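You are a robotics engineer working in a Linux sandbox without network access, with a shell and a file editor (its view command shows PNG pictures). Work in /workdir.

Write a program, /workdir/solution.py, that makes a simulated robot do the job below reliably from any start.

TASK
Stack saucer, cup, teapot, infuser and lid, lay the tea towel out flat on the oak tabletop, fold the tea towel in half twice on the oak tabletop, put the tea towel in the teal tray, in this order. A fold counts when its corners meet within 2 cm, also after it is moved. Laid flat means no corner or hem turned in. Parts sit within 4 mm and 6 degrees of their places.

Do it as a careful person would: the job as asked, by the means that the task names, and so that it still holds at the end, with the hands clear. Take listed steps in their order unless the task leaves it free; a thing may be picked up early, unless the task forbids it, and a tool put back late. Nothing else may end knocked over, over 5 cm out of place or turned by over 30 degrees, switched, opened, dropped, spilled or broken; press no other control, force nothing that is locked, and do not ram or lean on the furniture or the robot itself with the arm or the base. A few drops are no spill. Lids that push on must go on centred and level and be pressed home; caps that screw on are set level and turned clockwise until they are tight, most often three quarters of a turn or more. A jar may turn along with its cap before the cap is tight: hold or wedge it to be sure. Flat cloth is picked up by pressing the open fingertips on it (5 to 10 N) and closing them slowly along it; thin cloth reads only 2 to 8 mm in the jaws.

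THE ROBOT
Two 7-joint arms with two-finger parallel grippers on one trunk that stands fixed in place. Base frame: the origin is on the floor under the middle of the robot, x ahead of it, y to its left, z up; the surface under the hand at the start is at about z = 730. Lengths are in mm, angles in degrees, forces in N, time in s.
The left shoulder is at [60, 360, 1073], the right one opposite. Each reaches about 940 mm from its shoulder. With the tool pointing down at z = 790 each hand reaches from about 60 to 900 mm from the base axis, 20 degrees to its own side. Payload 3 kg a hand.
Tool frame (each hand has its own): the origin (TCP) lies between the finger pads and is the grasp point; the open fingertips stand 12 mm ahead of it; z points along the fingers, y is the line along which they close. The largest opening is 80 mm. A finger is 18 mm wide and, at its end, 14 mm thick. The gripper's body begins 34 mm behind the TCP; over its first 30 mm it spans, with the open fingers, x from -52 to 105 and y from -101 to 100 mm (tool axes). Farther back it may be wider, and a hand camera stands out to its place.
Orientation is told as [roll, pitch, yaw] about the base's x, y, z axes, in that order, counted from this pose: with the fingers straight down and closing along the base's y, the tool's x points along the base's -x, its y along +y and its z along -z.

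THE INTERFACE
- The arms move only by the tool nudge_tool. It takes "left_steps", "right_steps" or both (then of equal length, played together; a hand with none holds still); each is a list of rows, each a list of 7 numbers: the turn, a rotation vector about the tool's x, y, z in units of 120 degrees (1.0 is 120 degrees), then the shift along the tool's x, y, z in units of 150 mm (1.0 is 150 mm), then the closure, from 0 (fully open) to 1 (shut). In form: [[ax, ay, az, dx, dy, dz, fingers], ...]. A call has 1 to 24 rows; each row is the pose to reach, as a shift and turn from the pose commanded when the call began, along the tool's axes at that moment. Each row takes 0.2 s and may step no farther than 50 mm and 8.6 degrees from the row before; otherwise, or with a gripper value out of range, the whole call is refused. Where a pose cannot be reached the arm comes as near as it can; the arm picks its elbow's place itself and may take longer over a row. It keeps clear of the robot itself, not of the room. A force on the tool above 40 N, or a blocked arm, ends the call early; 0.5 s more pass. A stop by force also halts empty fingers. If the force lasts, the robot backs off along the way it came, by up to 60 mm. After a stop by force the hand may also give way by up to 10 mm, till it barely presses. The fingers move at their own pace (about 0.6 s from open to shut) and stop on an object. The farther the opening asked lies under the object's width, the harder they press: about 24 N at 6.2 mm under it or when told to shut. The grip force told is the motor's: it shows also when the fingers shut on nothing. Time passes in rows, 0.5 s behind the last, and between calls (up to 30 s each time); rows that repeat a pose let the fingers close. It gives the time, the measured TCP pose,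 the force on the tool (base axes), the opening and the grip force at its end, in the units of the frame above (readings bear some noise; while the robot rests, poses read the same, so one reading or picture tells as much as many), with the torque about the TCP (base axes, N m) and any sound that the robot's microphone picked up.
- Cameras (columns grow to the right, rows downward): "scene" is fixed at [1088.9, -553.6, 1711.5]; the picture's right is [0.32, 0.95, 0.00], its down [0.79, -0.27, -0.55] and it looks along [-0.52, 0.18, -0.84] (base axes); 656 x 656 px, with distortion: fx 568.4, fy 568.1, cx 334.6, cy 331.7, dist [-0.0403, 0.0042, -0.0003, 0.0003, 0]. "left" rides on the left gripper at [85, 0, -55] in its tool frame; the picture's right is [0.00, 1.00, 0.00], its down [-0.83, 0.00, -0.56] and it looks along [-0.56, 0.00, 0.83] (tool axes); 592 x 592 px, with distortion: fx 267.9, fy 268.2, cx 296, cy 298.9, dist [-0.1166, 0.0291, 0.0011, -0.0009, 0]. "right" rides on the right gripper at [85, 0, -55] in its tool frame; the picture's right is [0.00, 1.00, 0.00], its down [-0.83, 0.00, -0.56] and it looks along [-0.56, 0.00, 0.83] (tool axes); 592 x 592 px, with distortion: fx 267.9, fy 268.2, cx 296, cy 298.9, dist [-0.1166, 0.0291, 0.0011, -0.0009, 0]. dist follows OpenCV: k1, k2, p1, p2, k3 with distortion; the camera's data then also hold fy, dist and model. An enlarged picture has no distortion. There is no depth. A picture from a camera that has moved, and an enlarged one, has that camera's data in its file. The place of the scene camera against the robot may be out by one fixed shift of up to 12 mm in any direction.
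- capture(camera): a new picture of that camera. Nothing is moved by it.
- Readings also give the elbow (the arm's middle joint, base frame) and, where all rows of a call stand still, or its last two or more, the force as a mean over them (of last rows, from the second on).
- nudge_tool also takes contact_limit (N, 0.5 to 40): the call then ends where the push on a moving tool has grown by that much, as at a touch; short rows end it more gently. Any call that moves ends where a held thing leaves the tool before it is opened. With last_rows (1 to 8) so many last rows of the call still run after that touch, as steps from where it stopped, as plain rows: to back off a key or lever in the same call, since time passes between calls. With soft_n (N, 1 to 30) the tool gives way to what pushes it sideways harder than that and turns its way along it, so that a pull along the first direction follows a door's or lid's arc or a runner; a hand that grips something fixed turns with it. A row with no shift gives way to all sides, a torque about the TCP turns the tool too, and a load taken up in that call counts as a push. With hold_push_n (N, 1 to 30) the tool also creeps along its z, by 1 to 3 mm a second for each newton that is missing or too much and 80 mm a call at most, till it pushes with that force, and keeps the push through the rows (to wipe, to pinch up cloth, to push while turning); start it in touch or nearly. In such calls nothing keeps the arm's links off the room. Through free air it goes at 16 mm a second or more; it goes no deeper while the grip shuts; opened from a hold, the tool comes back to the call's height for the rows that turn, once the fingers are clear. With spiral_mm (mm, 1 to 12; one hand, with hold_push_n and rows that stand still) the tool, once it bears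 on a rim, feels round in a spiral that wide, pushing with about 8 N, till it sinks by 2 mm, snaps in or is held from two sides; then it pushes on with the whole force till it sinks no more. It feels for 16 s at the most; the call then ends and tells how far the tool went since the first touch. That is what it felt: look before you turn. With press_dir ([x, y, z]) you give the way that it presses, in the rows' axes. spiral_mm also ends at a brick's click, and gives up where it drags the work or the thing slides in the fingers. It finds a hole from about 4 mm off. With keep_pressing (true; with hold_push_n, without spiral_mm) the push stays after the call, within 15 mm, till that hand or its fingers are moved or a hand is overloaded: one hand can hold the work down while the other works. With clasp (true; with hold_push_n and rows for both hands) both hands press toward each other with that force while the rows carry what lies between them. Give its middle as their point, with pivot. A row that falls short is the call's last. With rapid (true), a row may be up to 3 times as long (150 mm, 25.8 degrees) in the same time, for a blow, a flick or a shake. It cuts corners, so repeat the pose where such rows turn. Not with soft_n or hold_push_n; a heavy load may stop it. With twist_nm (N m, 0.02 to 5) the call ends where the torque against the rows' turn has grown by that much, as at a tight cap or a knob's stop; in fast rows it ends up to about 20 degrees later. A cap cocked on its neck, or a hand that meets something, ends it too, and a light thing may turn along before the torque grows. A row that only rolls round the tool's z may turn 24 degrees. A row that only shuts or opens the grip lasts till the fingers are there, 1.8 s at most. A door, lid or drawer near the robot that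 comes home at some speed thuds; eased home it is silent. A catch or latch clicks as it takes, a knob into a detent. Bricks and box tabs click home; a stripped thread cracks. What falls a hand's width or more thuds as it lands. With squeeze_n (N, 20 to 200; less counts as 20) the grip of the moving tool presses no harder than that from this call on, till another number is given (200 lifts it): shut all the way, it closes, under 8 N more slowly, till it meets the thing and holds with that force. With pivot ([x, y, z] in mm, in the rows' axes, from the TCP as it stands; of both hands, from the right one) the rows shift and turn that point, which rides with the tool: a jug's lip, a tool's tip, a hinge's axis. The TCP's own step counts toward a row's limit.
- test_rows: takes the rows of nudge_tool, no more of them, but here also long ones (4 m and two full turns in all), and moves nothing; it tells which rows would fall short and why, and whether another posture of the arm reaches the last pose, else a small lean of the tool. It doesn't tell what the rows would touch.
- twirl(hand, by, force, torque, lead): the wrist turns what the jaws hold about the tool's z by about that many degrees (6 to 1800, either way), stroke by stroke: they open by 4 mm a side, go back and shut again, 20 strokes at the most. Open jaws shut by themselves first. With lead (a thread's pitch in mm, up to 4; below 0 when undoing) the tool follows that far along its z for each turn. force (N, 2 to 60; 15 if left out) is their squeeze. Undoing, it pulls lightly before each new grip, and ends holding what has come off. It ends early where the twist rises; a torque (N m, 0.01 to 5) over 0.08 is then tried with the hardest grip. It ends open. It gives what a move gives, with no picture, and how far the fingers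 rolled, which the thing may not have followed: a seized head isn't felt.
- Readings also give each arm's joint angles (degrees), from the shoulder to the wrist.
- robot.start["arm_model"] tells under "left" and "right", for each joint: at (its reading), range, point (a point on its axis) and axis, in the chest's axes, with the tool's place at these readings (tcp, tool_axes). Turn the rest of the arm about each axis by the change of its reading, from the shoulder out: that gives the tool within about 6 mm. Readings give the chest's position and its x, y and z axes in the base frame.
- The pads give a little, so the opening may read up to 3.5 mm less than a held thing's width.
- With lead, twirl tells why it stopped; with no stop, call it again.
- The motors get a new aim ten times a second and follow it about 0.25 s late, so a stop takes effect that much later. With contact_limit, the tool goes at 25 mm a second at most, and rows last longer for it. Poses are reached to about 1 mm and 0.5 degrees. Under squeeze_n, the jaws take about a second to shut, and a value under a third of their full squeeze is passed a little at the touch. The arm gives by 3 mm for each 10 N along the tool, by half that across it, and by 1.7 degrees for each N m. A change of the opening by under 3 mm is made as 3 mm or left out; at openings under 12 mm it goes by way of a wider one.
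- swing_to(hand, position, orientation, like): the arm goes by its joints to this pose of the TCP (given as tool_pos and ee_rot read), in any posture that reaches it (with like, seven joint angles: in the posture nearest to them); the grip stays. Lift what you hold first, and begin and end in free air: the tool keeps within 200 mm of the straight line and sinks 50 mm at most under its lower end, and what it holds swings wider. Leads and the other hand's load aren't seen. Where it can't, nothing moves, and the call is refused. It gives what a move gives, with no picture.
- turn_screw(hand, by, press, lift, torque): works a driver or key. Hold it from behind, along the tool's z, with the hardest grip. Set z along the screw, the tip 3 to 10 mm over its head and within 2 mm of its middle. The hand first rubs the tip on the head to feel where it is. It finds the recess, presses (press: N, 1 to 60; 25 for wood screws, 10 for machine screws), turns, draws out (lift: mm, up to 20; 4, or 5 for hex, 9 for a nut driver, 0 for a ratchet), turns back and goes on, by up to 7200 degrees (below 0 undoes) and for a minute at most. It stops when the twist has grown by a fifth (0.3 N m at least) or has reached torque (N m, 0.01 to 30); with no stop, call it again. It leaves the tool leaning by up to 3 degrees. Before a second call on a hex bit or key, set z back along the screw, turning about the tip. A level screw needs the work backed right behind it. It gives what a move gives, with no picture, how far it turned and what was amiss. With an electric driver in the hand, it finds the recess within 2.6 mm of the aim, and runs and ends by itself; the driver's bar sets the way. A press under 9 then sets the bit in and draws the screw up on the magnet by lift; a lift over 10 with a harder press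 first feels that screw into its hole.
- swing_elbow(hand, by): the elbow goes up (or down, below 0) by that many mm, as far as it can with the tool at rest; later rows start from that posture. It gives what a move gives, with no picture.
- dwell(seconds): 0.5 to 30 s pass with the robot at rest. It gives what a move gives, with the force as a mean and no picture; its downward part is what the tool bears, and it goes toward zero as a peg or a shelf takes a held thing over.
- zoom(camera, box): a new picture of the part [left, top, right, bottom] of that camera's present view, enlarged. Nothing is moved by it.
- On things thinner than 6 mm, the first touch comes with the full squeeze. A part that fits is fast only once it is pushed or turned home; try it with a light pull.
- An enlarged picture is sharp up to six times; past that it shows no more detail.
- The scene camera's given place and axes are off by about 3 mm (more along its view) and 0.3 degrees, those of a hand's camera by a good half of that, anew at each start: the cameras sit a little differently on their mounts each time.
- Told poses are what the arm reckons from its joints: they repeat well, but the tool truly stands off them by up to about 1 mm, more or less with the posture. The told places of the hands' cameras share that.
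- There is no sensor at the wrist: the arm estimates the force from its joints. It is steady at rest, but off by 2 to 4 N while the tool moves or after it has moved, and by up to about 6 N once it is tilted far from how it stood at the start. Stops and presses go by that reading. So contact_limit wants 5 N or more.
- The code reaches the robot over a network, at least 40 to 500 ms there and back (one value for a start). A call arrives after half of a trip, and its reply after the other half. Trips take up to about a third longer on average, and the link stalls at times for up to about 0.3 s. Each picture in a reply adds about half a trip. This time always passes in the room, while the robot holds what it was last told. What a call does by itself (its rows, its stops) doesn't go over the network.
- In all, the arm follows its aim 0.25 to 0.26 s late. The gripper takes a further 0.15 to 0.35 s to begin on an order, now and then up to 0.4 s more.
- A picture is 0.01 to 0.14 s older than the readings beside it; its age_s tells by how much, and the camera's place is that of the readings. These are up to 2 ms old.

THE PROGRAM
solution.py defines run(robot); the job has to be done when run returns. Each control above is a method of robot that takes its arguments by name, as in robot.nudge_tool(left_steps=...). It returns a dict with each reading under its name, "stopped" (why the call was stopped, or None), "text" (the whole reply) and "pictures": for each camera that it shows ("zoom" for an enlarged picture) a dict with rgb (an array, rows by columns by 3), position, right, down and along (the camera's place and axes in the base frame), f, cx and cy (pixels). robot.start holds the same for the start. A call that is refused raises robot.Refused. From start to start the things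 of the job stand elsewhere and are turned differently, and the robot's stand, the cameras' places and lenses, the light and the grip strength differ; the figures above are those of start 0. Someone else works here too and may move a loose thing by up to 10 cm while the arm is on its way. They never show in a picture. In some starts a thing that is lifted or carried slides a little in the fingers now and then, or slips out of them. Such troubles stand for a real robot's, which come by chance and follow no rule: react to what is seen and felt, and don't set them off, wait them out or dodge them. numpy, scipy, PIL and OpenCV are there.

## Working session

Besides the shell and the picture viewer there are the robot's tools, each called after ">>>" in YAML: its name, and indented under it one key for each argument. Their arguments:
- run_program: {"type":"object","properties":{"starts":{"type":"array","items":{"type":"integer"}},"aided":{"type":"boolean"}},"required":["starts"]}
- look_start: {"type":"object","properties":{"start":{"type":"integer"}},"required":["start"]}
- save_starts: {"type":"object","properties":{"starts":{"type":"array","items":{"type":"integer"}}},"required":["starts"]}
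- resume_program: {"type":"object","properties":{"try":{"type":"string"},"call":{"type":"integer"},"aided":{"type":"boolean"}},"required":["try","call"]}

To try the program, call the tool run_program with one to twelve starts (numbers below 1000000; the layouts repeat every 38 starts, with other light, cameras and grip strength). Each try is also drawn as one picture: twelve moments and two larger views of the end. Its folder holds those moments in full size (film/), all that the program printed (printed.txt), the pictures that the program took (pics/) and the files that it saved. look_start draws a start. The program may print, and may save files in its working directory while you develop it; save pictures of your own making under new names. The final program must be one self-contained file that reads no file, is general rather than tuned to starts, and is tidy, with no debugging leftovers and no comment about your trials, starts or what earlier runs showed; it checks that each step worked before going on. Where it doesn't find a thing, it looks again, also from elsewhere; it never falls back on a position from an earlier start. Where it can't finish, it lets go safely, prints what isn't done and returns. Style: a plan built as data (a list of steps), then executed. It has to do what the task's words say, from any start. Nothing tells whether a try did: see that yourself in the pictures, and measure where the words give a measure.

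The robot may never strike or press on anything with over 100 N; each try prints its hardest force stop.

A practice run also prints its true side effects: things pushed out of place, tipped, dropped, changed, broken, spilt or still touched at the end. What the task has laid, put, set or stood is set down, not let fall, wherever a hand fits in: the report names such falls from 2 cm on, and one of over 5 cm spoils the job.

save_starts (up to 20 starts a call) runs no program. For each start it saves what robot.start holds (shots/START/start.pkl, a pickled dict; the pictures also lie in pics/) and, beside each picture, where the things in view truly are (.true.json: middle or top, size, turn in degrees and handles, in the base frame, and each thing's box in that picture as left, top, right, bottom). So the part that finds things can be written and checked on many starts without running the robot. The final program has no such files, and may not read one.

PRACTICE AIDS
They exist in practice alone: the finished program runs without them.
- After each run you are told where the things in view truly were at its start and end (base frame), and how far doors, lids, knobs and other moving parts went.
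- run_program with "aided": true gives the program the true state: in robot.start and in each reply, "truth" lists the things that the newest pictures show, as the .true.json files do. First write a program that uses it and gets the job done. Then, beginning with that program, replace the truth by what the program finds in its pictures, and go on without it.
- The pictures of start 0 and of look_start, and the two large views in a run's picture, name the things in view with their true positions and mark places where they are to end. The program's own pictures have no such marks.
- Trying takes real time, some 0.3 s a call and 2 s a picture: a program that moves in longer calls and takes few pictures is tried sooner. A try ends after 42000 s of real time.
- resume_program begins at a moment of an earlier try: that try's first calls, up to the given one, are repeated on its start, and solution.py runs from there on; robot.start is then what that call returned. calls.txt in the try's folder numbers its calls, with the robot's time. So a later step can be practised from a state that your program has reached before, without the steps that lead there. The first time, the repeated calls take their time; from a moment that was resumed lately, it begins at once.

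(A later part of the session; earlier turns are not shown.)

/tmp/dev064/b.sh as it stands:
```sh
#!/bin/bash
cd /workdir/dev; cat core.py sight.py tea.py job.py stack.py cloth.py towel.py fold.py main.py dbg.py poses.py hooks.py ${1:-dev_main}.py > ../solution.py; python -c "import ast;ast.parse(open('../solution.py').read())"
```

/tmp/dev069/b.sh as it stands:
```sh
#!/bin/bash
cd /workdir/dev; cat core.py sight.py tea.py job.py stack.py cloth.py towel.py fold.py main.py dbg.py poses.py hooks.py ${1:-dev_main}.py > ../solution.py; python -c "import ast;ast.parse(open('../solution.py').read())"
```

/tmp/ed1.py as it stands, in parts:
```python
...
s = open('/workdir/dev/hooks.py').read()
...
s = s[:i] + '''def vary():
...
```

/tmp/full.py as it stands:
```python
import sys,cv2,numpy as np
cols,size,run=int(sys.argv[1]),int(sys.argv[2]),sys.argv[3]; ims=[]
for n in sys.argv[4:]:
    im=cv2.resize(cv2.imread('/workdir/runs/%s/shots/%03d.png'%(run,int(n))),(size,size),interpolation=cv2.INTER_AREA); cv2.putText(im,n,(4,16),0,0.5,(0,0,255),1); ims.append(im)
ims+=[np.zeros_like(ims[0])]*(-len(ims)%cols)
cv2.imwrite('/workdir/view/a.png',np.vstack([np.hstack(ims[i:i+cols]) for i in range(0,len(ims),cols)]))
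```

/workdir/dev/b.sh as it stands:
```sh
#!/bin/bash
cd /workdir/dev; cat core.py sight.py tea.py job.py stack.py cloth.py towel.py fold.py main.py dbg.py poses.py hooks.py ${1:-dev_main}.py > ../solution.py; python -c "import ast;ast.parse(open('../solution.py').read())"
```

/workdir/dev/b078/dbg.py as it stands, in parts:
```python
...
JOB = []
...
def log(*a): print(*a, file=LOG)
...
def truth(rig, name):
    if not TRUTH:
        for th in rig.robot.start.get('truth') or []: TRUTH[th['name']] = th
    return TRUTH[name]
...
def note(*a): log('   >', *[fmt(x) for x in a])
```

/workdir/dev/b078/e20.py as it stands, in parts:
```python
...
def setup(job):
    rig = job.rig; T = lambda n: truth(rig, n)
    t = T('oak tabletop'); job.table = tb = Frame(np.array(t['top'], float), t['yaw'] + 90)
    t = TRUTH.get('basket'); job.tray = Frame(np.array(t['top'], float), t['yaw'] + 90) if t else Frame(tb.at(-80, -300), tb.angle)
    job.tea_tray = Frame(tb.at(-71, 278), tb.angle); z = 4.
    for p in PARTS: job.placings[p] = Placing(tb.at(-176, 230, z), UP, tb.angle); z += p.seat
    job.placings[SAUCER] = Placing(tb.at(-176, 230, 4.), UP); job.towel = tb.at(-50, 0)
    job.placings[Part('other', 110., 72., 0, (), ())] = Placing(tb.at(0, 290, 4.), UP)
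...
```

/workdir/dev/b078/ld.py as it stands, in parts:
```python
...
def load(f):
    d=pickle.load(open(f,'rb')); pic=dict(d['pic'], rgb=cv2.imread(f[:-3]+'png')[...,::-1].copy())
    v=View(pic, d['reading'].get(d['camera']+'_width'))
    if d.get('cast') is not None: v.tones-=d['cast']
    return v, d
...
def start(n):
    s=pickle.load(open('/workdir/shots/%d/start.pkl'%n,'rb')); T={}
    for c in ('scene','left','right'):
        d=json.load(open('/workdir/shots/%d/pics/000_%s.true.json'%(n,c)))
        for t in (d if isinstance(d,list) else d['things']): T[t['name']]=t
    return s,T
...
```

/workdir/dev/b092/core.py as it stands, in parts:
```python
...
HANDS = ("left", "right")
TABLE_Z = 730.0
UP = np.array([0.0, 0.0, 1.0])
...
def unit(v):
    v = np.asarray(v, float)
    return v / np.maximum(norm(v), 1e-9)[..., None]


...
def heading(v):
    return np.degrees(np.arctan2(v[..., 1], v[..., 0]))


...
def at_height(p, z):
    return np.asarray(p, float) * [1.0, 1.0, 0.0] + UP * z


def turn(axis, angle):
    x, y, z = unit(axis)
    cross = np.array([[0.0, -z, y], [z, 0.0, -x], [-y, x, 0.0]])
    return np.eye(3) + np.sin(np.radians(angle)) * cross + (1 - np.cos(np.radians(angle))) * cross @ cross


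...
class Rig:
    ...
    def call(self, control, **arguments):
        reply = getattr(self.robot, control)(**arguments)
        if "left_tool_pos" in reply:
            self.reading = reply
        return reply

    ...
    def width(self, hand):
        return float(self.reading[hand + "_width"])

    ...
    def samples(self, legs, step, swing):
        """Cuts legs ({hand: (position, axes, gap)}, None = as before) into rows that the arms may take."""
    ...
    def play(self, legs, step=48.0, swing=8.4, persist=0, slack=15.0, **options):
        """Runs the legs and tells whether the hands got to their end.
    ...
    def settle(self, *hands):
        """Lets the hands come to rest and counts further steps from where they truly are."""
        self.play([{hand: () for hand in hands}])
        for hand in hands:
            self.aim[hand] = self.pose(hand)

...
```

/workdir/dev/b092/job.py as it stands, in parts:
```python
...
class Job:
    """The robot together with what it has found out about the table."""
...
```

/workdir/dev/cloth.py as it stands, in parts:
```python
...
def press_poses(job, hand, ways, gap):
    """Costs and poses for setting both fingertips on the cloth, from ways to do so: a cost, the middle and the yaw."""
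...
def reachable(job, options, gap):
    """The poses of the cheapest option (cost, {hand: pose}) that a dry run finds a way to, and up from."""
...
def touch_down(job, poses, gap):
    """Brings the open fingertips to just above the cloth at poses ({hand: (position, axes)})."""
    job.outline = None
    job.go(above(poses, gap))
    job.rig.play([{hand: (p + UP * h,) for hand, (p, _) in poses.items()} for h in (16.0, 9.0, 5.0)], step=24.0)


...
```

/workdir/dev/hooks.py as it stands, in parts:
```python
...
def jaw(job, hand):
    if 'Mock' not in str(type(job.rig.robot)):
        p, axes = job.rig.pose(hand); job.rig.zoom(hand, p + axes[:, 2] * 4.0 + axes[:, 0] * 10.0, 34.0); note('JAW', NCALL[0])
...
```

```bash
cd /workdir; cat > dev/e56.py <<'EOF'

import json
PAR = {}
def params():
    f = '/workdir/dev/queue.json'; q = json.load(open(f))
    if q: PAR.update(q[0]); json.dump(q[1:], open(f, 'w'))
def geo(job):
    t = truth(job.rig, 'tea towel'); C = np.array(t['own_corners'], float)
    v = unit(at_height(C[1] + C[2] - C[0] - C[3], 0.0)); u = np.cross(v, UP); u *= np.sign(u @ (np.array(t['centre']) - C.mean(0)))
    return C, u, v
ORDER = [0, 1, 3, 2]
def pressed(job, hand, push, narrow, rate=4.0, dither=0.0, dy=0.0, twist=0.0, wag=0.0, drift=0.0, rest=5, dwell=0):
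    rig = job.rig; p, axes = rig.aim[hand]; gap = rig.gap[hand]; n = max(int(abs(gap - narrow) / rate), 1); x = unit(at_height(axes[:, 0], 0.0)); y = axes[:, 1]
    legs = [{hand: (), 'rows': rest}] + [{hand: (p + (x * dither + y * dy) * (-1) ** i * (i < n) + drift * i / n, turn(UP, twist * i / n + wag * (-1) ** i * (i < n)) @ axes, gap + (narrow - gap) * i / n)} for i in range(1, n + 1)]
    if dwell: legs.append({hand: (), 'rows': dwell})
    rows = rig.samples(legs, 48.0, 8.5)
    for k in range(0, len(rows), 21):
        part = rows[k:k + 21]; dz = (rig.aim[hand][0] - (p if k == 0 else rows[k - 1][hand][0]))[2] * (k > 0)
        rig.play([{hand: (r[hand][0] + UP * dz, r[hand][1], r[hand][2])} for r in part], swing=8.55, persist=2, hold_push_n=push, press_dir=[float(a) for a in -rig.aim[hand][1][2]])
def trial(job, n, gap=54, push=9, inset=19, lean=0, bias=0.0, half=None, full=True, **kw):
    rig = job.rig
    C, u, v = geo(job); mid = at_height(C.mean(0), TABLE_Z)
    def state():
        L = (np.array(truth(rig, 'tea towel')['own_corners'], float)[ORDER] - mid) @ v
        return ((L[3] - L[2]) - (L[1] - L[0]))
    U = (C[ORDER] - mid) @ u; V = (C[ORDER] - mid) @ v
    pre = 'span %d %d off %d %d du %d' % (V[1] - V[0], V[3] - V[2], V[0] - V[2], V[1] - V[3], U[:2].mean() - U[2:].mean())
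    if min(V[1] - V[0], V[3] - V[2]) < 240 or np.ptp(U) > 30 or max(abs(V[0] - V[2]), abs(V[1] - V[3])) > 22: note('TRIAL spoiled', pre); return False
    point = mid + u * (max(U[:2].mean(), U[2:].mean()) + inset) + v * bias
    options = [(cost + 20.0 * (poses[hand][1][:, 0] @ u > 0) + 8.0 * abs(np.degrees(np.arcsin(poses[hand][1][:, 2] @ u)) - lean) + 100.0 * (hand != LAST[0]), poses) for hand in HANDS for cost, poses in press_poses(job, hand, [(0.0, point, heading(u))], gap)]
    poses = min(options, key=lambda x: x[0])[1] if LAST[0] else reachable(job, options, gap); (hand, (p0, axes)), = poses.items(); s = [state()]
    if LAST[0]: rig.play([{hand: (p0 + UP * 16.0, axes, gap)}, {hand: (p0 + UP * 9.0,)}, {hand: (p0 + UP * 5.0,)}], step=24.0)
    else: touch_down(job, poses, gap)
    LAST[0] = hand; shown = dict(kw)
    drift = -u * kw.pop('drift', 0.0)
    pressed(job, hand, push, half or gap - 28.0, drift=drift, **kw); s.append(state()); w = 0.0
    if full and (full == 2 or s[1] - s[0] < 6):
        pressed(job, hand, 9.0, 0.01, rest=1); rig.gap[hand] = 0.0; rig.settle(hand); w = rig.width(hand); s.append(state())
    if PAR.get('jaw', 1): jaw(job, hand)
    if w: rig.play([{hand: (None, None, 12.0)}])
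    pressed(job, hand, 9.0, min(80.0, gap + PAR.get('over', 12.0)), 7.0, drift=-drift, twist=-kw.get('twist', 0.0), rest=2); rig.play([{hand: (rig.aim[hand][0] + UP * 25.0,)}], persist=2); s.append(state())
    log('   > TRIAL %d gap%d p%d in%d lean%d bias%d %s | %s | %s w %.1f' % (n, gap, push, inset, np.degrees(np.arcsin(axes[:, 2] @ u)) + 0.01, bias, shown, pre, ' '.join('%.0f' % x for x in s), w))
    return True
LAST = [None]
def run(robot):
    try:
        job = Job(robot); JOB.append(job); setup(job); rig = job.rig; params()
        robot.start['pictures'].update({h: rig.call('capture', camera=h)['pictures'][h] for h in HANDS})
        rig.call('capture', camera='scene')
        C = np.array(truth(rig, 'tea towel')['own_corners'], float)
        ORDER[:] = [0, 1, 3, 2] if C[:2, 2].sum() > C[2:, 2].sum() else [3, 2, 0, 1]
        for n, t in enumerate(PAR['trials']):
            if not trial(job, n, **t): break
    except Exception:
        import traceback; log(traceback.format_exc())
EOF
cat > dev/queue.json <<'EOF'
[{"trials":[{}, {"rate":1.0}, {"push":25}, {"dither":1.5}, {"dy":2.5}, {"wag":4}, {"twist":25}, {"inset":7}, {"gap":76,"half":36}, {"push":3}, {"drift":10}]}]
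EOF
bash dev/b.sh e56
```

```text
(no output)
```

>>> resume_program:
  try: "096_start652"
  call: 150
  aided: true

```text
start 652: the program ran to its end; ended at 478 s after 94 calls; force stops 0; side effects: none; picture: runs/097_start652/film.png
truly, at the start (base frame, mm): blue-rimmed saucer middle [434.0, 172.0, 741.0], turned -89.0 degrees; wide teacup middle [569.0, 175.0, 759.0], turned 91.0 degrees; little teapot middle [655.0, 253.0, 770.0], turned -89.0 degrees; tea infuser middle [501.0, 297.0, 758.0], turned -89.0 degrees; teapot lid middle [414.0, 295.0, 748.0], turned -89.0 degrees; tea towel middle [521.0, -57.0, 752.0], its own corners [[472.0, -55.0, 740.0], [448.0, -132.0, 733.0], [526.0, -87.0, 789.0], [573.0, 68.0, 731.0]], 25% lying open; oak tabletop top [611.0, -50.0, 730.0], turned -90.0 degrees; basket top [524.0, -345.0, 734.0], turned -85.0 degrees; teal tray middle [524.0, -345.0, 747.0], turned -85.0 degrees; wooden tea tray middle [538.0, 223.0, 737.0], turned -89.0 degrees; cover board middle [790.0, -288.0, 607.0], turned -90.0 degrees
truly, at the end (base frame, mm): blue-rimmed saucer middle [434.0, 172.0, 741.0], turned -89.0 degrees; wide teacup middle [569.0, 175.0, 759.0], turned 91.0 degrees; little teapot middle [655.0, 253.0, 770.0], turned -89.0 degrees; tea infuser middle [501.0, 297.0, 758.0], turned -89.0 degrees; teapot lid middle [414.0, 295.0, 748.0], turned -89.0 degrees; tea towel middle [500.0, -46.0, 732.0], its own corners [[376.0, -149.0, 733.0], [438.0, 99.0, 733.0], [438.0, 99.0, 731.0], [375.0, -150.0, 731.0]], 50% lying open; oak tabletop top [611.0, -50.0, 730.0], turned -90.0 degrees; basket top [524.0, -345.0, 734.0], turned -85.0 degrees; wooden tea tray middle [538.0, 223.0,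 737.0], turned -89.0 degrees; teal tray middle [524.0, -345.0, 747.0], turned -85.0 degrees; lever board middle [790.0, 188.0, 604.0], turned -90.0 degrees
truly, parts that move: coffee mill drawer slides from 0 (shut) to 70 (open) mm: -0 at the start, -0 to -0 on the way, -0 at the end
```

```bash
cd /workdir; grep -E "TRIAL|JAW|Trace|Error" runs/097_start652/log.txt | cut -c1-170
```

```text
   > JAW 10
   > TRIAL 0 gap54 p9 in19 lean0 bias0 {} | span 275 275 off 2 1 du 2 | 1 5 13 10 w 2.4
   > JAW 19
   > TRIAL 1 gap54 p9 in19 lean0 bias0 {'rate': 1.0} | span 265 275 off 6 -4 du 0 | 10 7 22 14 w 3.3
   > JAW 27
   > TRIAL 2 gap54 p25 in19 lean0 bias0 {} | span 261 275 off 8 -5 du -1 | 14 11 18 15 w 3.3
   > JAW 35
   > TRIAL 3 gap54 p9 in19 lean0 bias0 {'dither': 1.5} | span 259 273 off 11 -2 du -1 | 15 11 19 15 w 4.2
   > JAW 43
   > TRIAL 4 gap54 p9 in19 lean0 bias0 {'dy': 2.5} | span 259 273 off 11 -3 du -2 | 15 14 21 15 w 5.5
   > JAW 51
   > TRIAL 5 gap54 p9 in19 lean0 bias0 {'wag': 4} | span 259 273 off 10 -4 du -1 | 15 12 20 12 w 3.3
   > JAW 59
   > TRIAL 6 gap54 p9 in19 lean0 bias0 {'twist': 25} | span 262 273 off 9 -2 du -1 | 12 7 6 6 w 3.7
   > JAW 67
   > TRIAL 7 gap54 p9 in7 lean0 bias0 {} | span 260 265 off 5 0 du -1 | 6 8 19 13 w 2.2
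   > JAW 75
   > TRIAL 8 gap76 p9 in19 lean0 bias0 {} | span 249 262 off 13 0 du -2 | 13 7 10 6 w 3.5
   > JAW 83
   > TRIAL 9 gap54 p3 in19 lean0 bias0 {} | span 253 259 off 6 0 du -1 | 6 7 12 7 w 3.1
   > JAW 91
   > TRIAL 10 gap54 p9 in19 lean0 bias0 {'drift': 10} | span 251 258 off 6 0 du 0 | 7 3 14 1 w 5.7
```

```bash
cd /workdir; python /tmp/full.py 4 380 097_start652 10 19 27 35 43 51 59 67 75 83 91
```

```text
(no output)
```

View /workdir/view/a.png

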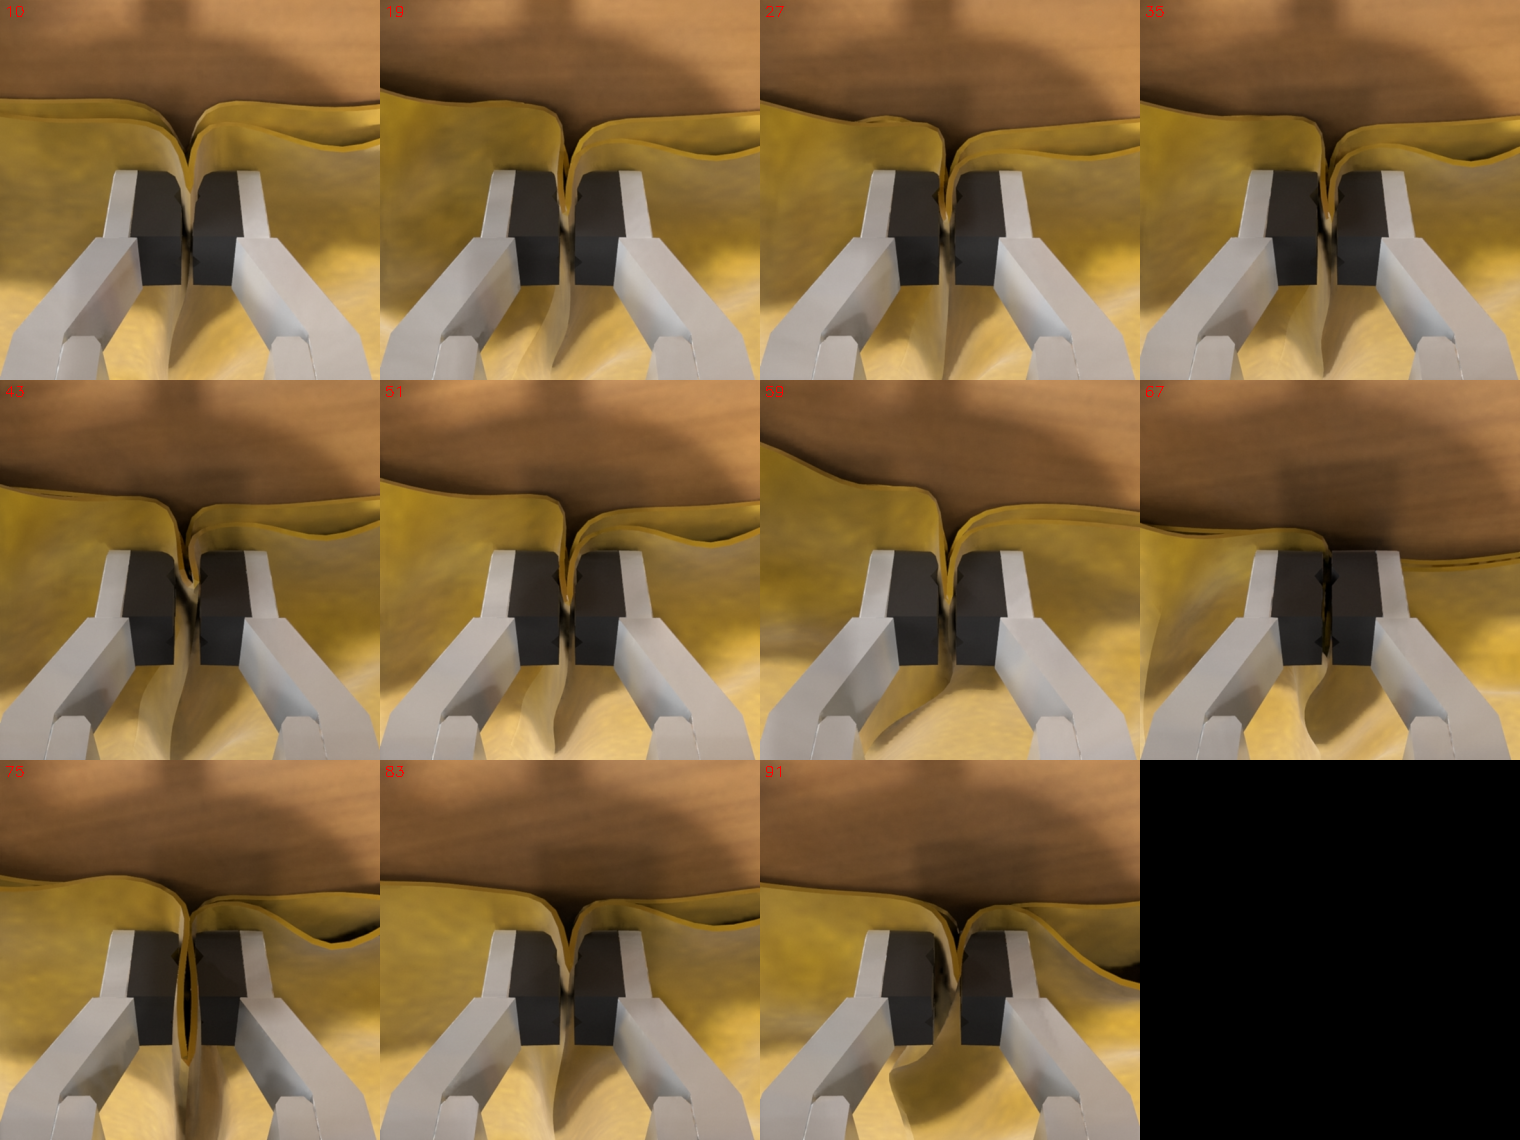

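```bash
cd /workdir; grep -E "^#" runs/097_start652/log.txt | sed -n 4,44p | cut -c1-210
```

```text
#5 nudge_tool R[9] [465.6, -70.3, 805.0] [-0.1, -0.1, 0.3] F[-0.4, 0.1, -0.3] w53.9/0 q[21,22,13,137,-13,22,44] t=241.8 real=2 
#6 nudge_tool R[4] [466.3, -70.2, 749.7] [-0.2, 0.1, 0.1] F[0.8, 0.6, 0.9] w53.9/0 t=243.2 real=1 
#7 nudge_tool R[12] [467.2, -69.5, 745.0] [0.1, -0.1, -0.2] F[0.02, -0.24, 7.7] w25.7/2 q[25,32,8,134,-16,16,48] t=247.1 real=12 
#8 nudge_tool R[7] [467.2, -69.4, 745.0] [0.1, -0.1, 0.0] F[0.93, -0.73, 8.63] w2.4/39 q[25,32,8,134,-16,16,47] t=249.7 real=9 
#9 nudge_tool R[1] [467.1, -69.4, 745.0] [0.1, -0.1, 0.0] F[0.59, 0.97, 7.06] w2.4/39 t=250.5 real=2 
#10 zoom right real=1 
#11 nudge_tool R[1] [467.4, -69.2, 745.4] [0.1, -0.2, 0.0] F[-0.51, 0.25, 0.99] w12.1/0 t=252.3 real=5 
#12 nudge_tool R[9] [468.1, -68.4, 744.5] [0.0, 0.1, 0.0] F[-0.72, 0.0, 7.22] w65.1/0 q[24,32,8,133,-16,16,47] t=255.1 real=9 
#13 nudge_tool R[1] [467.1, -69.4, 764.7] [0.0, 0.1, 0.0] F[-0.9, 0.4, -1.7] w65.6/0 t=255.9 real=2 
#14 nudge_tool R[3] [461.2, -65.8, 745.3] [0.0, 0.2, -0.9] F[0.6, 0.3, 0.9] w53.7/1 t=257.2 real=2 
#15 nudge_tool R[21] [462.5, -66.0, 745.0] [0.0, 0.0, -1.0] F[-1.05, -0.66, 8.97] w37.8/1 q[26,31,8,134,-16,16,49] t=279.0 real=65 
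#16 nudge_tool R[12] [462.0, -65.5, 745.0] [0.0, -0.2, -1.5] F[-0.09, -1.71, 9.09] w26.2/0 q[26,31,8,134,-16,15,49] t=293.2 real=40 
#17 nudge_tool R[7] [461.8, -65.3, 745.1] [0.0, -0.1, -1.6] F[0.21, -1.05, 8.68] w3.3/39 q[26,31,8,134,-15,15,49] t=296.0 real=9 
#18 nudge_tool R[1] [461.8, -65.3, 745.1] [0.0, -0.1, -1.6] F[0.77, -1.92, 8.65] w3.3/39 t=296.8 real=3 
#19 zoom right real=1 
#20 nudge_tool R[1] [461.9, -65.4, 745.6] [-0.1, 0.0, -1.5] F[0.55, -0.6, -1.02] w12.1/0 t=303.1 real=17 
#21 nudge_tool R[9] [463.2, -63.3, 744.7] [0.1, 0.1, -1.6] F[-0.32, -0.78, 7.49] w64.9/0 q[26,32,8,134,-15,16,49] t=310.5 real=19 
#22 nudge_tool R[1] [462.0, -65.4, 763.6] [-0.1, 0.2, -1.5] F[0.4, 0.1, -1.4] w65.8/0 t=311.3 real=2 
#23 nudge_tool R[3] [455.5, -61.5, 745.2] [-0.3, -0.1, -4.5] F[-0.6, -0.8, 4.2] w53.7/0 t=312.5 real=2 
#24 nudge_tool R[12] [457.7, -59.4, 744.6] [0.0, -0.3, -4.4] F[-2.78, -1.65, 22.99] w25.7/2 q[28,31,7,134,-14,15,52] t=316.0 real=10 
#25 nudge_tool R[7] [456.6, -60.0, 744.7] [0.0, -0.2, -4.3] F[-0.02, -0.14, 10.46] w3.3/38 q[28,31,7,134,-14,15,52] t=319.6 real=11 
#26 nudge_tool R[1] [456.6, -60.0, 744.7] [0.0, -0.2, -4.3] F[-0.19, -0.79, 9.77] w3.3/39 t=320.4 real=2 
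#27 zoom right real=1 
#28 nudge_tool R[1] [456.7, -59.8, 745.1] [0.0, -0.1, -4.3] F[0.36, -0.35, 2.2] w12.3/1 t=322.7 real=6 
#29 nudge_tool R[9] [457.4, -58.9, 744.8] [0.0, 0.0, -4.2] F[-0.14, 0.15, 7.68] w65.3/0 q[28,31,7,134,-14,16,52] t=325.3 real=7 
#30 nudge_tool R[1] [457.0, -60.3, 765.3] [-0.2, 0.2, -4.3] F[-0.8, 0.3, -1.6] w66.0/0 t=326.1 real=2 
#31 nudge_tool R[3] [453.9, -54.5, 745.4] [-0.2, 0.2, -7.3] F[0.7, 0.4, 0.7] w53.9/0 t=327.3 real=2 
#32 nudge_tool R[12] [454.8, -54.1, 744.8] [-0.1, -0.1, -7.5] F[-2.1, 0.3, 9.4] w26.0/1 q[29,31,6,134,-13,16,55] t=330.4 real=10 
#33 nudge_tool R[7] [455.2, -54.0, 744.8] [0.0, -0.1, -7.6] F[-1.08, -0.69, 9.18] w4.2/8 q[29,31,6,134,-13,15,55] t=337.6 real=22 
#34 nudge_tool R[1] [455.2, -54.0, 744.8] [0.0, -0.1, -7.6] F[-1.44, -1.33, 9.31] w4.2/7 t=338.4 real=2 
#35 zoom right real=1 
#36 nudge_tool R[1] [455.3, -54.1, 745.4] [-0.1, 0.0, -7.6] F[-0.97, -0.9, 1.4] w12.1/0 t=340.3 real=4 
#37 nudge_tool R[9] [455.9, -53.3, 744.7] [0.0, -0.1, -7.6] F[-0.85, -0.53, 8.41] w64.9/0 q[29,31,6,134,-13,16,55] t=343.1 real=8 
#38 nudge_tool R[1] [455.3, -53.8, 765.8] [-0.1, 0.0, -7.6] F[0.5, 1.1, -2.0] w65.6/0 t=344.0 real=3 
#39 nudge_tool R[3] [452.6, -48.9, 745.5] [-0.2, 0.2, -9.8] F[-0.7, 0.5, 0.7] w53.5/0 t=345.3 real=2 
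#40 nudge_tool R[12] [453.0, -47.7, 744.7] [0.0, 0.2, -9.8] F[0.7, 1.8, 7.6] w25.7/1 q[30,31,6,133,-12,16,57] t=348.3 real=9 
#41 nudge_tool R[7] [452.8, -48.5, 744.9] [-0.2, 0.1, -9.6] F[-0.65, 0.29, 8.98] w5.5/4 q[30,31,6,134,-12,16,57] t=356.7 real=24 
#42 nudge_tool R[1] [452.9, -48.5, 744.9] [-0.2, 0.1, -9.6] F[-0.71, -0.43, 8.52] w5.5/4 t=357.5 real=2 
#43 zoom right real=1 
#44 nudge_tool R[1] [452.8, -49.0, 745.9] [-0.3, 0.2, -9.6] F[0.76, 0.19, -0.23] w12.1/0 t=364.1 real=18 
#45 nudge_tool R[9] [453.7, -47.4, 744.9] [0.1, 0.0, -9.7] F[-1.63, -0.62, 8.54] w64.9/0 q[30,32,6,133,-12,16,57] t=371.7 real=26 
```

```bash
cd /workdir; grep -nE "MISS (pinched|ridge|thin)|pleat|JAW" runs/096_start652/log.txt | cut -c1-220 | head; grep -E "^#(15[5-9]|16[0-9]) " runs/096_start652/log.txt | cut -c1-260
```

```text
26:   > pleat ((2.40 39.30) (2.20 38.90)) TRUE[[-248,-164,1],[-257,110,1],[95,116,1],[100,-161,1]] 0.89
28:   > MISS pinched [[-171,-138,1],[-179,136,1],[173,140,1],[177,-137,1]] f1 [348,352] max 448 top 18 w [2.4, 2.2] t 216.1
60:   > pleat ((2.40 39.20)) TRUE[[-149,-155,3],[-144,120,2],[-147,119,1],[-151,-157,1]] 0.47
63:   > MISS ridge [[0,-135,3],[3,137,2],[0,136,1],[-2,-138,1]] f1 [4,3] max 275 top 73 w [2.4] t 266.9
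68:   > pleat ((4.20 4.40)) TRUE[[-153,-131,2],[-147,100,3],[-143,111,1],[-145,-149,1]] 0.42
70:   > JAW 53
72:   > MISS pinched [[114,-4,2],[-117,-2,3],[-128,2,1],[132,4,1]] f1 [20,12] max 260 top 73 w [2.4, 4.2] t 279.5
```

```bash
cd /workdir; python - <<'EOF'
s=open('dev/e56.py').read()
a=s.index('def trial('); b=s.index('LAST = [None]')
s=s[:a]+'''def trial(job, n, gap=54, push=9, inset=19, lean=0, bias=0.0, stops=(26, 13, 0.01), lift=70, roll=0.0, **kw):
    rig = job.rig
    C, u, v = geo(job); mid = at_height(C.mean(0), TABLE_Z)
    V = (C[ORDER] - mid) @ v; U = (C[ORDER] - mid) @ u
    def state():
        L = ((np.array(truth(rig, 'tea towel')['own_corners'], float)[ORDER] - mid) @ v - V) * (1, -1, 1, -1)
        return '[%.0f %.0f|%.0f %.0f]' % (L[0], L[1], L[0] - L[2], L[1] - L[3])
    pre = 'span %d %d off %d %d du %d' % (V[1] - V[0], V[3] - V[2], V[0] - V[2], V[1] - V[3], U[:2].mean() - U[2:].mean())
    point = mid + u * (max(U[:2].mean(), U[2:].mean()) + inset) + v * bias
    options = [(cost + 20.0 * (poses[hand][1][:, 0] @ u > 0) + 8.0 * abs(np.degrees(np.arcsin(poses[hand][1][:, 2] @ u)) - lean) + 100.0 * (hand != LAST[0]), poses) for hand in HANDS for cost, poses in press_poses(job, hand, [(0.0, point, heading(u))], gap)]
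    poses = min(options, key=lambda x: x[0])[1] if LAST[0] else reachable(job, options, gap); (hand, (p0, axes)), = poses.items(); s = []
    if LAST[0]: rig.play([{hand: (p0 + UP * 16.0, axes, gap)}, {hand: (p0 + UP * 9.0,)}, {hand: (p0 + UP * 5.0,)}], step=24.0)
    else: touch_down(job, poses, gap)
    LAST[0] = hand; shown = dict(kw)
    drift = -u * kw.pop('drift', 0.0); twist = kw.pop('twist', 0.0)
    for i, stop in enumerate(stops):
        share = (rig.gap[hand] - stop) / gap
        pressed(job, hand, push[i] if isinstance(push, list) else push, stop, drift=drift * share, twist=twist * share, rest=5 if i == 0 else 1, **kw); s.append(state())
        if PAR.get('jaw', 1): jaw(job, hand)
    rig.gap[hand] = 0.0; rig.settle(hand); w = [rig.width(hand), rig.reading[hand + '_finger_force']]; p1 = rig.aim[hand][0]
    if lift:
        rig.play([{hand: (p1 + UP * lift,), 'rows': 4}, {hand: (), 'rows': 1}], persist=2); s.append(state()); w.append(rig.width(hand))
        if PAR.get('jaw', 1): jaw(job, hand)
    log('   > TRIAL %d gap%d p%s in%d lean%d bias%d %s | %s | %s w %s' % (n, gap, push, inset, np.degrees(np.arcsin(axes[:, 2] @ u)) + 0.01, bias, shown, pre, ' '.join(s), w))
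    if n == len(PAR['trials']) - 1: return False
    if lift: rig.play([{hand: (p1 + UP * 4.0,)}], step=15.0, persist=2)
    rig.play([{hand: (None, None, 12.0)}])
    pressed(job, hand, 9.0, min(80.0, gap + PAR.get('over', 12.0)), 7.0, drift=-drift, twist=-twist, rest=2); rig.play([{hand: (rig.aim[hand][0] + UP * 25.0,)}], persist=2)
    return True
'''+s[b:]
open('dev/e57.py','w').write(s)
EOF
cat > dev/queue.json <<'EOF'
[{"trials":[{"push":28}]},{"trials":[{"push":9}]},{"trials":[{"push":9,"gap":68,"stops":[34,16,0.01]}]},{"trials":[{"push":9,"bias":7}]}]
EOF
bash dev/b.sh e57
```

```text
(no output)
```

>>> resume_program:
  try: "096_start652"
  call: 150
  aided: true

```text
start 652: the program ran to its end; ended at 255 s after 16 calls; force stops 2, the hardest at 61 N; side effects: ts towel is still touched; picture: runs/098_start652/film.png
truly, at the start (base frame, mm): blue-rimmed saucer middle [434.0, 172.0, 741.0], turned -89.0 degrees; wide teacup middle [569.0, 175.0, 759.0], turned 91.0 degrees; little teapot middle [655.0, 253.0, 770.0], turned -89.0 degrees; tea infuser middle [501.0, 297.0, 758.0], turned -89.0 degrees; teapot lid middle [414.0, 295.0, 748.0], turned -89.0 degrees; tea towel middle [521.0, -57.0, 752.0], its own corners [[472.0, -55.0, 740.0], [448.0, -132.0, 733.0], [526.0, -87.0, 789.0], [573.0, 68.0, 731.0]], 25% lying open; oak tabletop top [611.0, -50.0, 730.0], turned -90.0 degrees; basket top [524.0, -345.0, 734.0], turned -85.0 degrees; teal tray middle [524.0, -345.0, 747.0], turned -85.0 degrees; wooden tea tray middle [538.0, 223.0, 737.0], turned -89.0 degrees; cover board middle [790.0, -288.0, 607.0], turned -90.0 degrees
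truly, at the end (base frame, mm): blue-rimmed saucer middle [434.0, 172.0, 741.0], turned -89.0 degrees; wide teacup middle [569.0, 175.0, 759.0], turned 91.0 degrees; little teapot middle [655.0, 253.0, 770.0], turned -89.0 degrees; tea infuser middle [501.0, 297.0, 758.0], turned -89.0 degrees; teapot lid middle [414.0, 295.0, 748.0], turned -89.0 degrees; tea towel middle [531.0, -66.0, 743.0], its own corners [[420.0, -133.0, 731.0], [428.0, 10.0, 731.0], [443.0, 64.0, 731.0], [433.0, -185.0, 731.0]], 47% lying open; oak tabletop top [611.0, -50.0, 730.0], turned -90.0 degrees; basket top [524.0, -345.0, 734.0], turned -85.0 degrees; teal tray middle [524.0, -345.0, 747.0], turned -85.0 degrees; wooden tea tray middle [538.0, 223.0, 737.0], turned -89.0 degrees; cover board middle [790.0, -288.0, 607.0], turned -90.0 degrees
```

>>> resume_program:
  try: "096_start652"
  call: 150
  aided: true

```text
start 652: the program ran to its end; ended at 259 s after 15 calls; force stops 0; side effects: ts towel is still touched; picture: runs/099_start652/film.png
truly, at the start (base frame, mm): blue-rimmed saucer middle [434.0, 172.0, 741.0], turned -89.0 degrees; wide teacup middle [569.0, 175.0, 759.0], turned 91.0 degrees; little teapot middle [655.0, 253.0, 770.0], turned -89.0 degrees; tea infuser middle [501.0, 297.0, 758.0], turned -89.0 degrees; teapot lid middle [414.0, 295.0, 748.0], turned -89.0 degrees; tea towel middle [521.0, -57.0, 752.0], its own corners [[472.0, -55.0, 740.0], [448.0, -132.0, 733.0], [526.0, -87.0, 789.0], [573.0, 68.0, 731.0]], 25% lying open; oak tabletop top [611.0, -50.0, 730.0], turned -90.0 degrees; basket top [524.0, -345.0, 734.0], turned -85.0 degrees; teal tray middle [524.0, -345.0, 747.0], turned -85.0 degrees; wooden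 tea tray middle [538.0, 223.0, 737.0], turned -89.0 degrees; cover board middle [790.0, -288.0, 607.0], turned -90.0 degrees
truly, at the end (base frame, mm): blue-rimmed saucer middle [434.0, 172.0, 741.0], turned -89.0 degrees; wide teacup middle [569.0, 175.0, 759.0], turned 91.0 degrees; little teapot middle [655.0, 253.0, 770.0], turned -89.0 degrees; tea infuser middle [501.0, 297.0, 758.0], turned -89.0 degrees; teapot lid middle [414.0, 295.0, 748.0], turned -89.0 degrees; tea towel middle [529.0, -70.0, 742.0], its own corners [[417.0, -145.0, 731.0], [423.0, 9.0, 731.0], [438.0, 57.0, 731.0], [436.0, -193.0, 731.0]], 47% lying open; oak tabletop top [611.0, -50.0, 730.0], turned -90.0 degrees; basket top [524.0, -345.0, 734.0], turned -85.0 degrees; teal tray middle [524.0, -345.0, 747.0], turned -85.0 degrees; wooden tea tray middle [538.0, 223.0, 737.0], turned -89.0 degrees; cover board middle [790.0, -288.0, 607.0], turned -90.0 degrees
```

>>> resume_program:
  try: "096_start652"
  call: 150
  aided: true

```text
start 652: the program ran to its end; ended at 259 s after 15 calls; force stops 0; side effects: ts towel is still touched; picture: runs/100_start652/film.png
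truly, at the start (base frame, mm): blue-rimmed saucer middle [434.0, 172.0, 741.0], turned -89.0 degrees; wide teacup middle [569.0, 175.0, 759.0], turned 91.0 degrees; little teapot middle [655.0, 253.0, 770.0], turned -89.0 degrees; tea infuser middle [501.0, 297.0, 758.0], turned -89.0 degrees; teapot lid middle [414.0, 295.0, 748.0], turned -89.0 degrees; tea towel middle [521.0, -57.0, 752.0], its own corners [[472.0, -55.0, 740.0], [448.0, -132.0, 733.0], [526.0, -87.0, 789.0], [573.0, 68.0, 731.0]], 25% lying open; oak tabletop top [611.0, -50.0, 730.0], turned -90.0 degrees; basket top [524.0, -345.0, 734.0], turned -85.0 degrees; teal tray middle [524.0, -345.0, 747.0], turned -85.0 degrees; wooden tea tray middle [538.0, 223.0, 737.0], turned -89.0 degrees; cover board middle [790.0, -288.0, 607.0], turned -90.0 degrees
truly, at the end (base frame, mm): blue-rimmed saucer middle [434.0, 172.0, 741.0], turned -89.0 degrees; wide teacup middle [569.0, 175.0, 759.0], turned 91.0 degrees; little teapot middle [655.0, 253.0, 770.0], turned -89.0 degrees; tea infuser middle [501.0, 297.0, 758.0], turned -89.0 degrees; teapot lid middle [414.0, 295.0, 748.0], turned -89.0 degrees; tea towel middle [522.0, -67.0, 751.0], its own corners [[410.0, -128.0, 731.0], [419.0, 8.0, 733.0], [418.0, 9.0, 731.0], [412.0, -140.0, 731.0]], 40% lying open; oak tabletop top [611.0, -50.0, 730.0], turned -90.0 degrees; basket top [524.0, -345.0, 734.0], turned -85.0 degrees; teal tray middle [524.0, -345.0, 747.0], turned -85.0 degrees; wooden tea tray middle [538.0, 223.0, 737.0], turned -89.0 degrees; cover board middle [790.0, -288.0, 607.0], turned -90.0 degrees
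```

>>> resume_program:
  try: "096_start652"
  call: 150
  aided: true

```text
start 652: the program ran to its end; ended at 259 s after 15 calls; force stops 0; side effects: ts towel is still touched; picture: runs/101_start652/film.png
truly, at the start (base frame, mm): blue-rimmed saucer middle [434.0, 172.0, 741.0], turned -89.0 degrees; wide teacup middle [569.0, 175.0, 759.0], turned 91.0 degrees; little teapot middle [655.0, 253.0, 770.0], turned -89.0 degrees; tea infuser middle [501.0, 297.0, 758.0], turned -89.0 degrees; teapot lid middle [414.0, 295.0, 748.0], turned -89.0 degrees; tea towel middle [521.0, -57.0, 752.0], its own corners [[472.0, -55.0, 740.0], [448.0, -132.0, 733.0], [526.0, -87.0, 789.0], [573.0, 68.0, 731.0]], 25% lying open; oak tabletop top [611.0, -50.0, 730.0], turned -90.0 degrees; basket top [524.0, -345.0, 734.0], turned -85.0 degrees; teal tray middle [524.0, -345.0, 747.0], turned -85.0 degrees; wooden tea tray middle [538.0, 223.0, 737.0], turned -89.0 degrees; cover board middle [790.0, -288.0, 607.0], turned -90.0 degrees
truly, at the end (base frame, mm): blue-rimmed saucer middle [434.0, 172.0, 741.0], turned -89.0 degrees; wide teacup middle [569.0, 175.0, 759.0], turned 91.0 degrees; little teapot middle [655.0, 253.0, 770.0], turned -89.0 degrees; tea infuser middle [501.0, 297.0, 758.0], turned -89.0 degrees; teapot lid middle [414.0, 295.0, 748.0], turned -89.0 degrees; tea towel middle [527.0, -70.0, 743.0], its own corners [[412.0, -137.0, 731.0], [425.0, 1.0, 731.0], [433.0, 45.0, 731.0], [432.0, -187.0, 731.0]], 45% lying open; oak tabletop top [611.0, -50.0, 730.0], turned -90.0 degrees; basket top [524.0, -345.0, 734.0], turned -85.0 degrees; teal tray middle [524.0, -345.0, 747.0], turned -85.0 degrees; wooden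 tea tray middle [538.0, 223.0, 737.0], turned -89.0 degrees; cover board middle [790.0, -288.0, 607.0], turned -90.0 degrees
```

```bash
cd /workdir; grep -hE "TRIAL|Trace|Error" runs/{098,099,100,101}_start652/log.txt | cut -c1-200; grep -h JAW runs/098_start652/log.txt | tr '\n' ' '
```

```text
   > TRIAL 0 gap54 p28 in19 lean0 bias0 {} | span 275 275 off 2 1 du 2 | [7 3|1 0] [26 17|2 1] [31 16|6 10] [73 59|50 55] w [2.4, 38.9, 2.2]
   > TRIAL 0 gap54 p9 in19 lean0 bias0 {} | span 275 275 off 2 1 du 2 | [17 15|2 3] [24 22|4 5] [25 23|5 6] [61 60|46 49] w [3.3, 5.3, 2.9]
   > TRIAL 0 gap68 p9 in19 lean0 bias0 {} | span 275 275 off 2 1 du 2 | [21 18|1 -1] [32 26|1 1] [41 30|7 3] [78 61|10 2] w [6.4, 5.7, 5.9]
   > TRIAL 0 gap54 p9 in19 lean0 bias7 {} | span 275 275 off 2 1 du 2 | [17 15|2 1] [25 23|4 1] [28 23|6 2] [69 68|48 45] w [7.3, 15.5, 2.4]
   > JAW 8    > JAW 10    > JAW 13    > JAW 16 
```

```bash
cd /workdir; cat > /tmp/multi.py <<'EOF'
import sys,cv2,numpy as np,glob
cols,size=int(sys.argv[1]),int(sys.argv[2]); ims=[]
for a in sys.argv[3:]:
    r,ns=a.split(':')
    for n in ns.split(','):
        f=glob.glob('/workdir/runs/%s*/shots/%03d.png'%(r,int(n)))[0]
        im=cv2.imread(f); h=im.shape[0]; im=im[int(h*.12):int(h*.82),int(h*.15):int(h*.85)]
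        im=cv2.resize(im,(size,size),interpolation=cv2.INTER_AREA); im=np.clip(255*(im/255.)**0.75,0,255).astype(np.uint8); cv2.putText(im,r+':'+n,(4,16),0,0.5,(0,0,255),1); ims.append(im)
ims+=[np.zeros_like(ims[0])]*(-len(ims)%cols)
cv2.imwrite('/workdir/view/a.png',np.vstack([np.hstack(ims[i:i+cols]) for i in range(0,len(ims),cols)]))
EOF
grep -h JAW runs/099_start652/log.txt | tr '\n' ' '; python /tmp/multi.py 4 380 099:8,10,12,15 100:8,10,12,15 101:8,10,12,15
```

```text
   > JAW 8    > JAW 10    > JAW 12    > JAW 15 
```

View /workdir/view/a.png

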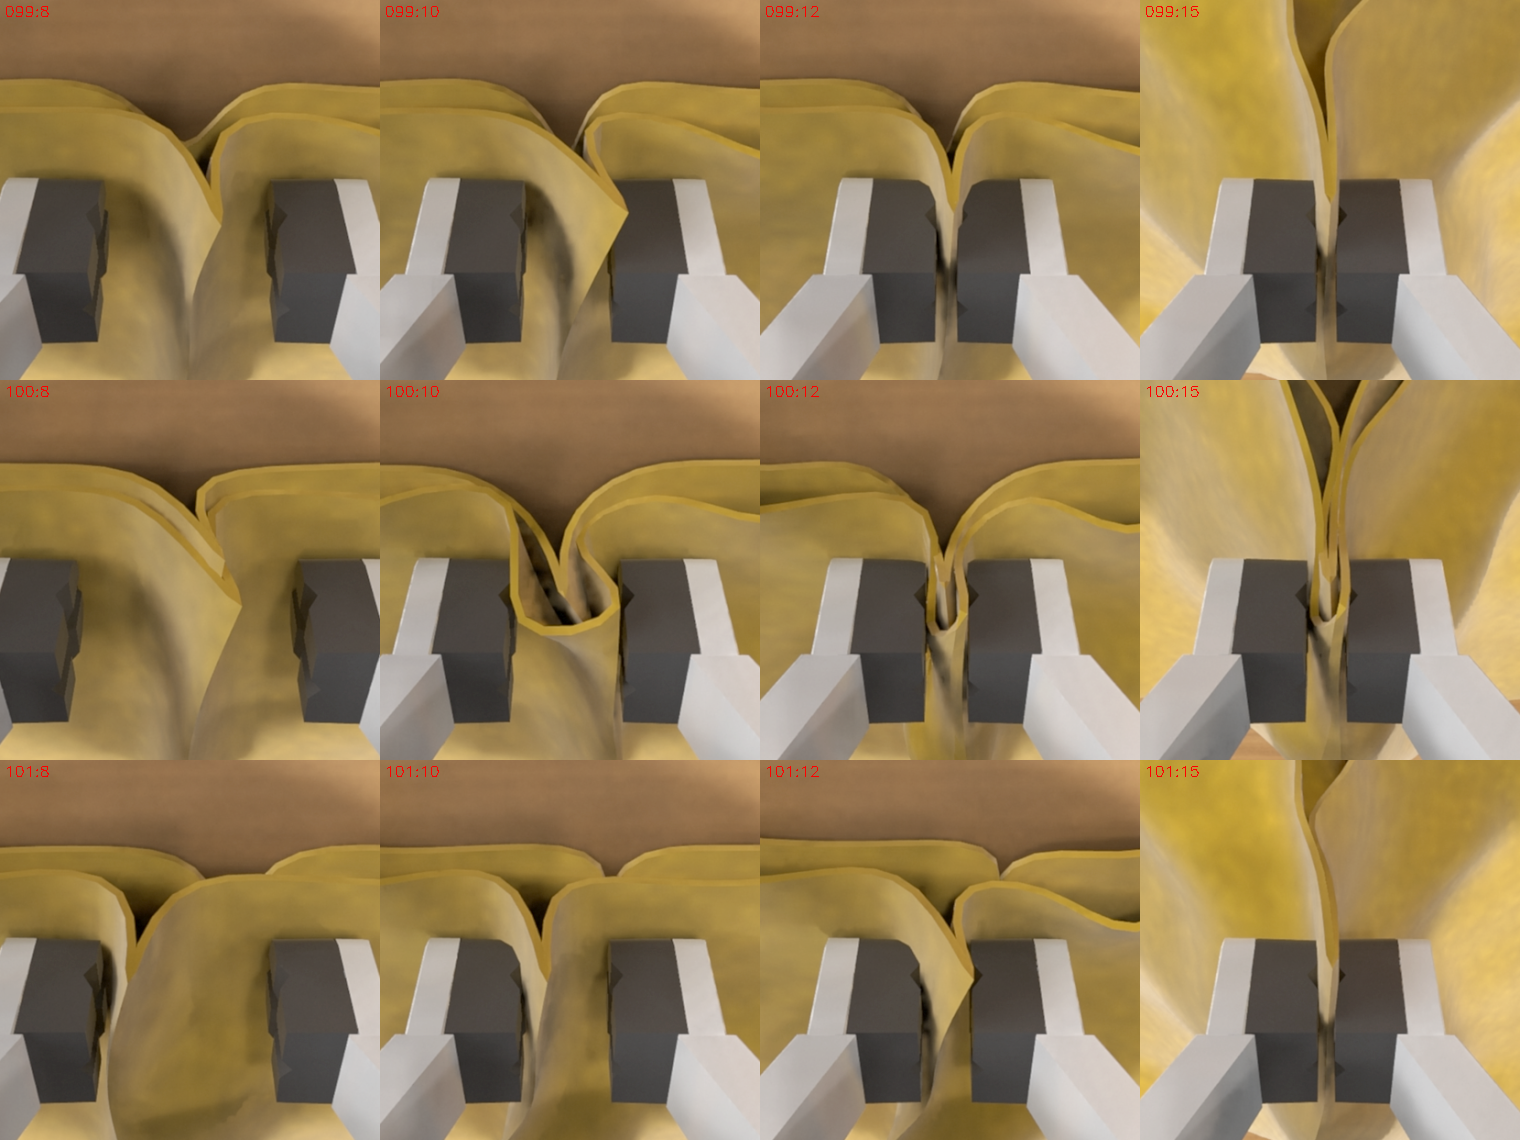

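```bash
cd /workdir; cat > dev/queue.json <<'EOF'
[{"trials":[{"gap":74,"stops":[16,0.01]}]},{"trials":[{"gap":79,"stops":[16,0.01]}]},{"trials":[{"gap":68,"bias":7,"stops":[16,0.01]}]},{"trials":[{"gap":76,"bias":-7,"stops":[16,0.01]}]},{"trials":[{"gap":74,"stops":[16,0.01]}]}]
EOF
```

```text
(no output)
```

>>> resume_program:
  try: "096_start652"
  call: 150
  aided: true

```text
start 652: the program ran to its end; ended at 253 s after 13 calls; force stops 0; side effects: ts towel is still touched; picture: runs/102_start652/film.png
truly, at the start (base frame, mm): blue-rimmed saucer middle [434.0, 172.0, 741.0], turned -89.0 degrees; wide teacup middle [569.0, 175.0, 759.0], turned 91.0 degrees; little teapot middle [655.0, 253.0, 770.0], turned -89.0 degrees; tea infuser middle [501.0, 297.0, 758.0], turned -89.0 degrees; teapot lid middle [414.0, 295.0, 748.0], turned -89.0 degrees; tea towel middle [521.0, -57.0, 752.0], its own corners [[472.0, -55.0, 740.0], [448.0, -132.0, 733.0], [526.0, -87.0, 789.0], [573.0, 68.0, 731.0]], 25% lying open; oak tabletop top [611.0, -50.0, 730.0], turned -90.0 degrees; basket top [524.0, -345.0, 734.0], turned -85.0 degrees; teal tray middle [524.0, -345.0, 747.0], turned -85.0 degrees; wooden tea tray middle [538.0, 223.0, 737.0], turned -89.0 degrees; cover board middle [790.0, -288.0, 607.0], turned -90.0 degrees
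truly, at the end (base frame, mm): blue-rimmed saucer middle [434.0, 172.0, 741.0], turned -89.0 degrees; wide teacup middle [569.0, 175.0, 759.0], turned 91.0 degrees; little teapot middle [655.0, 253.0, 770.0], turned -89.0 degrees; tea infuser middle [501.0, 297.0, 758.0], turned -89.0 degrees; teapot lid middle [414.0, 295.0, 748.0], turned -89.0 degrees; tea towel middle [521.0, -72.0, 752.0], its own corners [[416.0, -133.0, 731.0], [417.0, -24.0, 733.0], [415.0, -24.0, 731.0], [420.0, -158.0, 731.0]], 37% lying open; oak tabletop top [611.0, -50.0, 730.0], turned -90.0 degrees; basket top [524.0, -345.0, 734.0], turned -85.0 degrees; teal tray middle [524.0, -345.0, 747.0], turned -85.0 degrees; wooden tea tray middle [538.0, 223.0, 737.0], turned -89.0 degrees; cover board middle [790.0, -288.0, 607.0], turned -90.0 degrees
```

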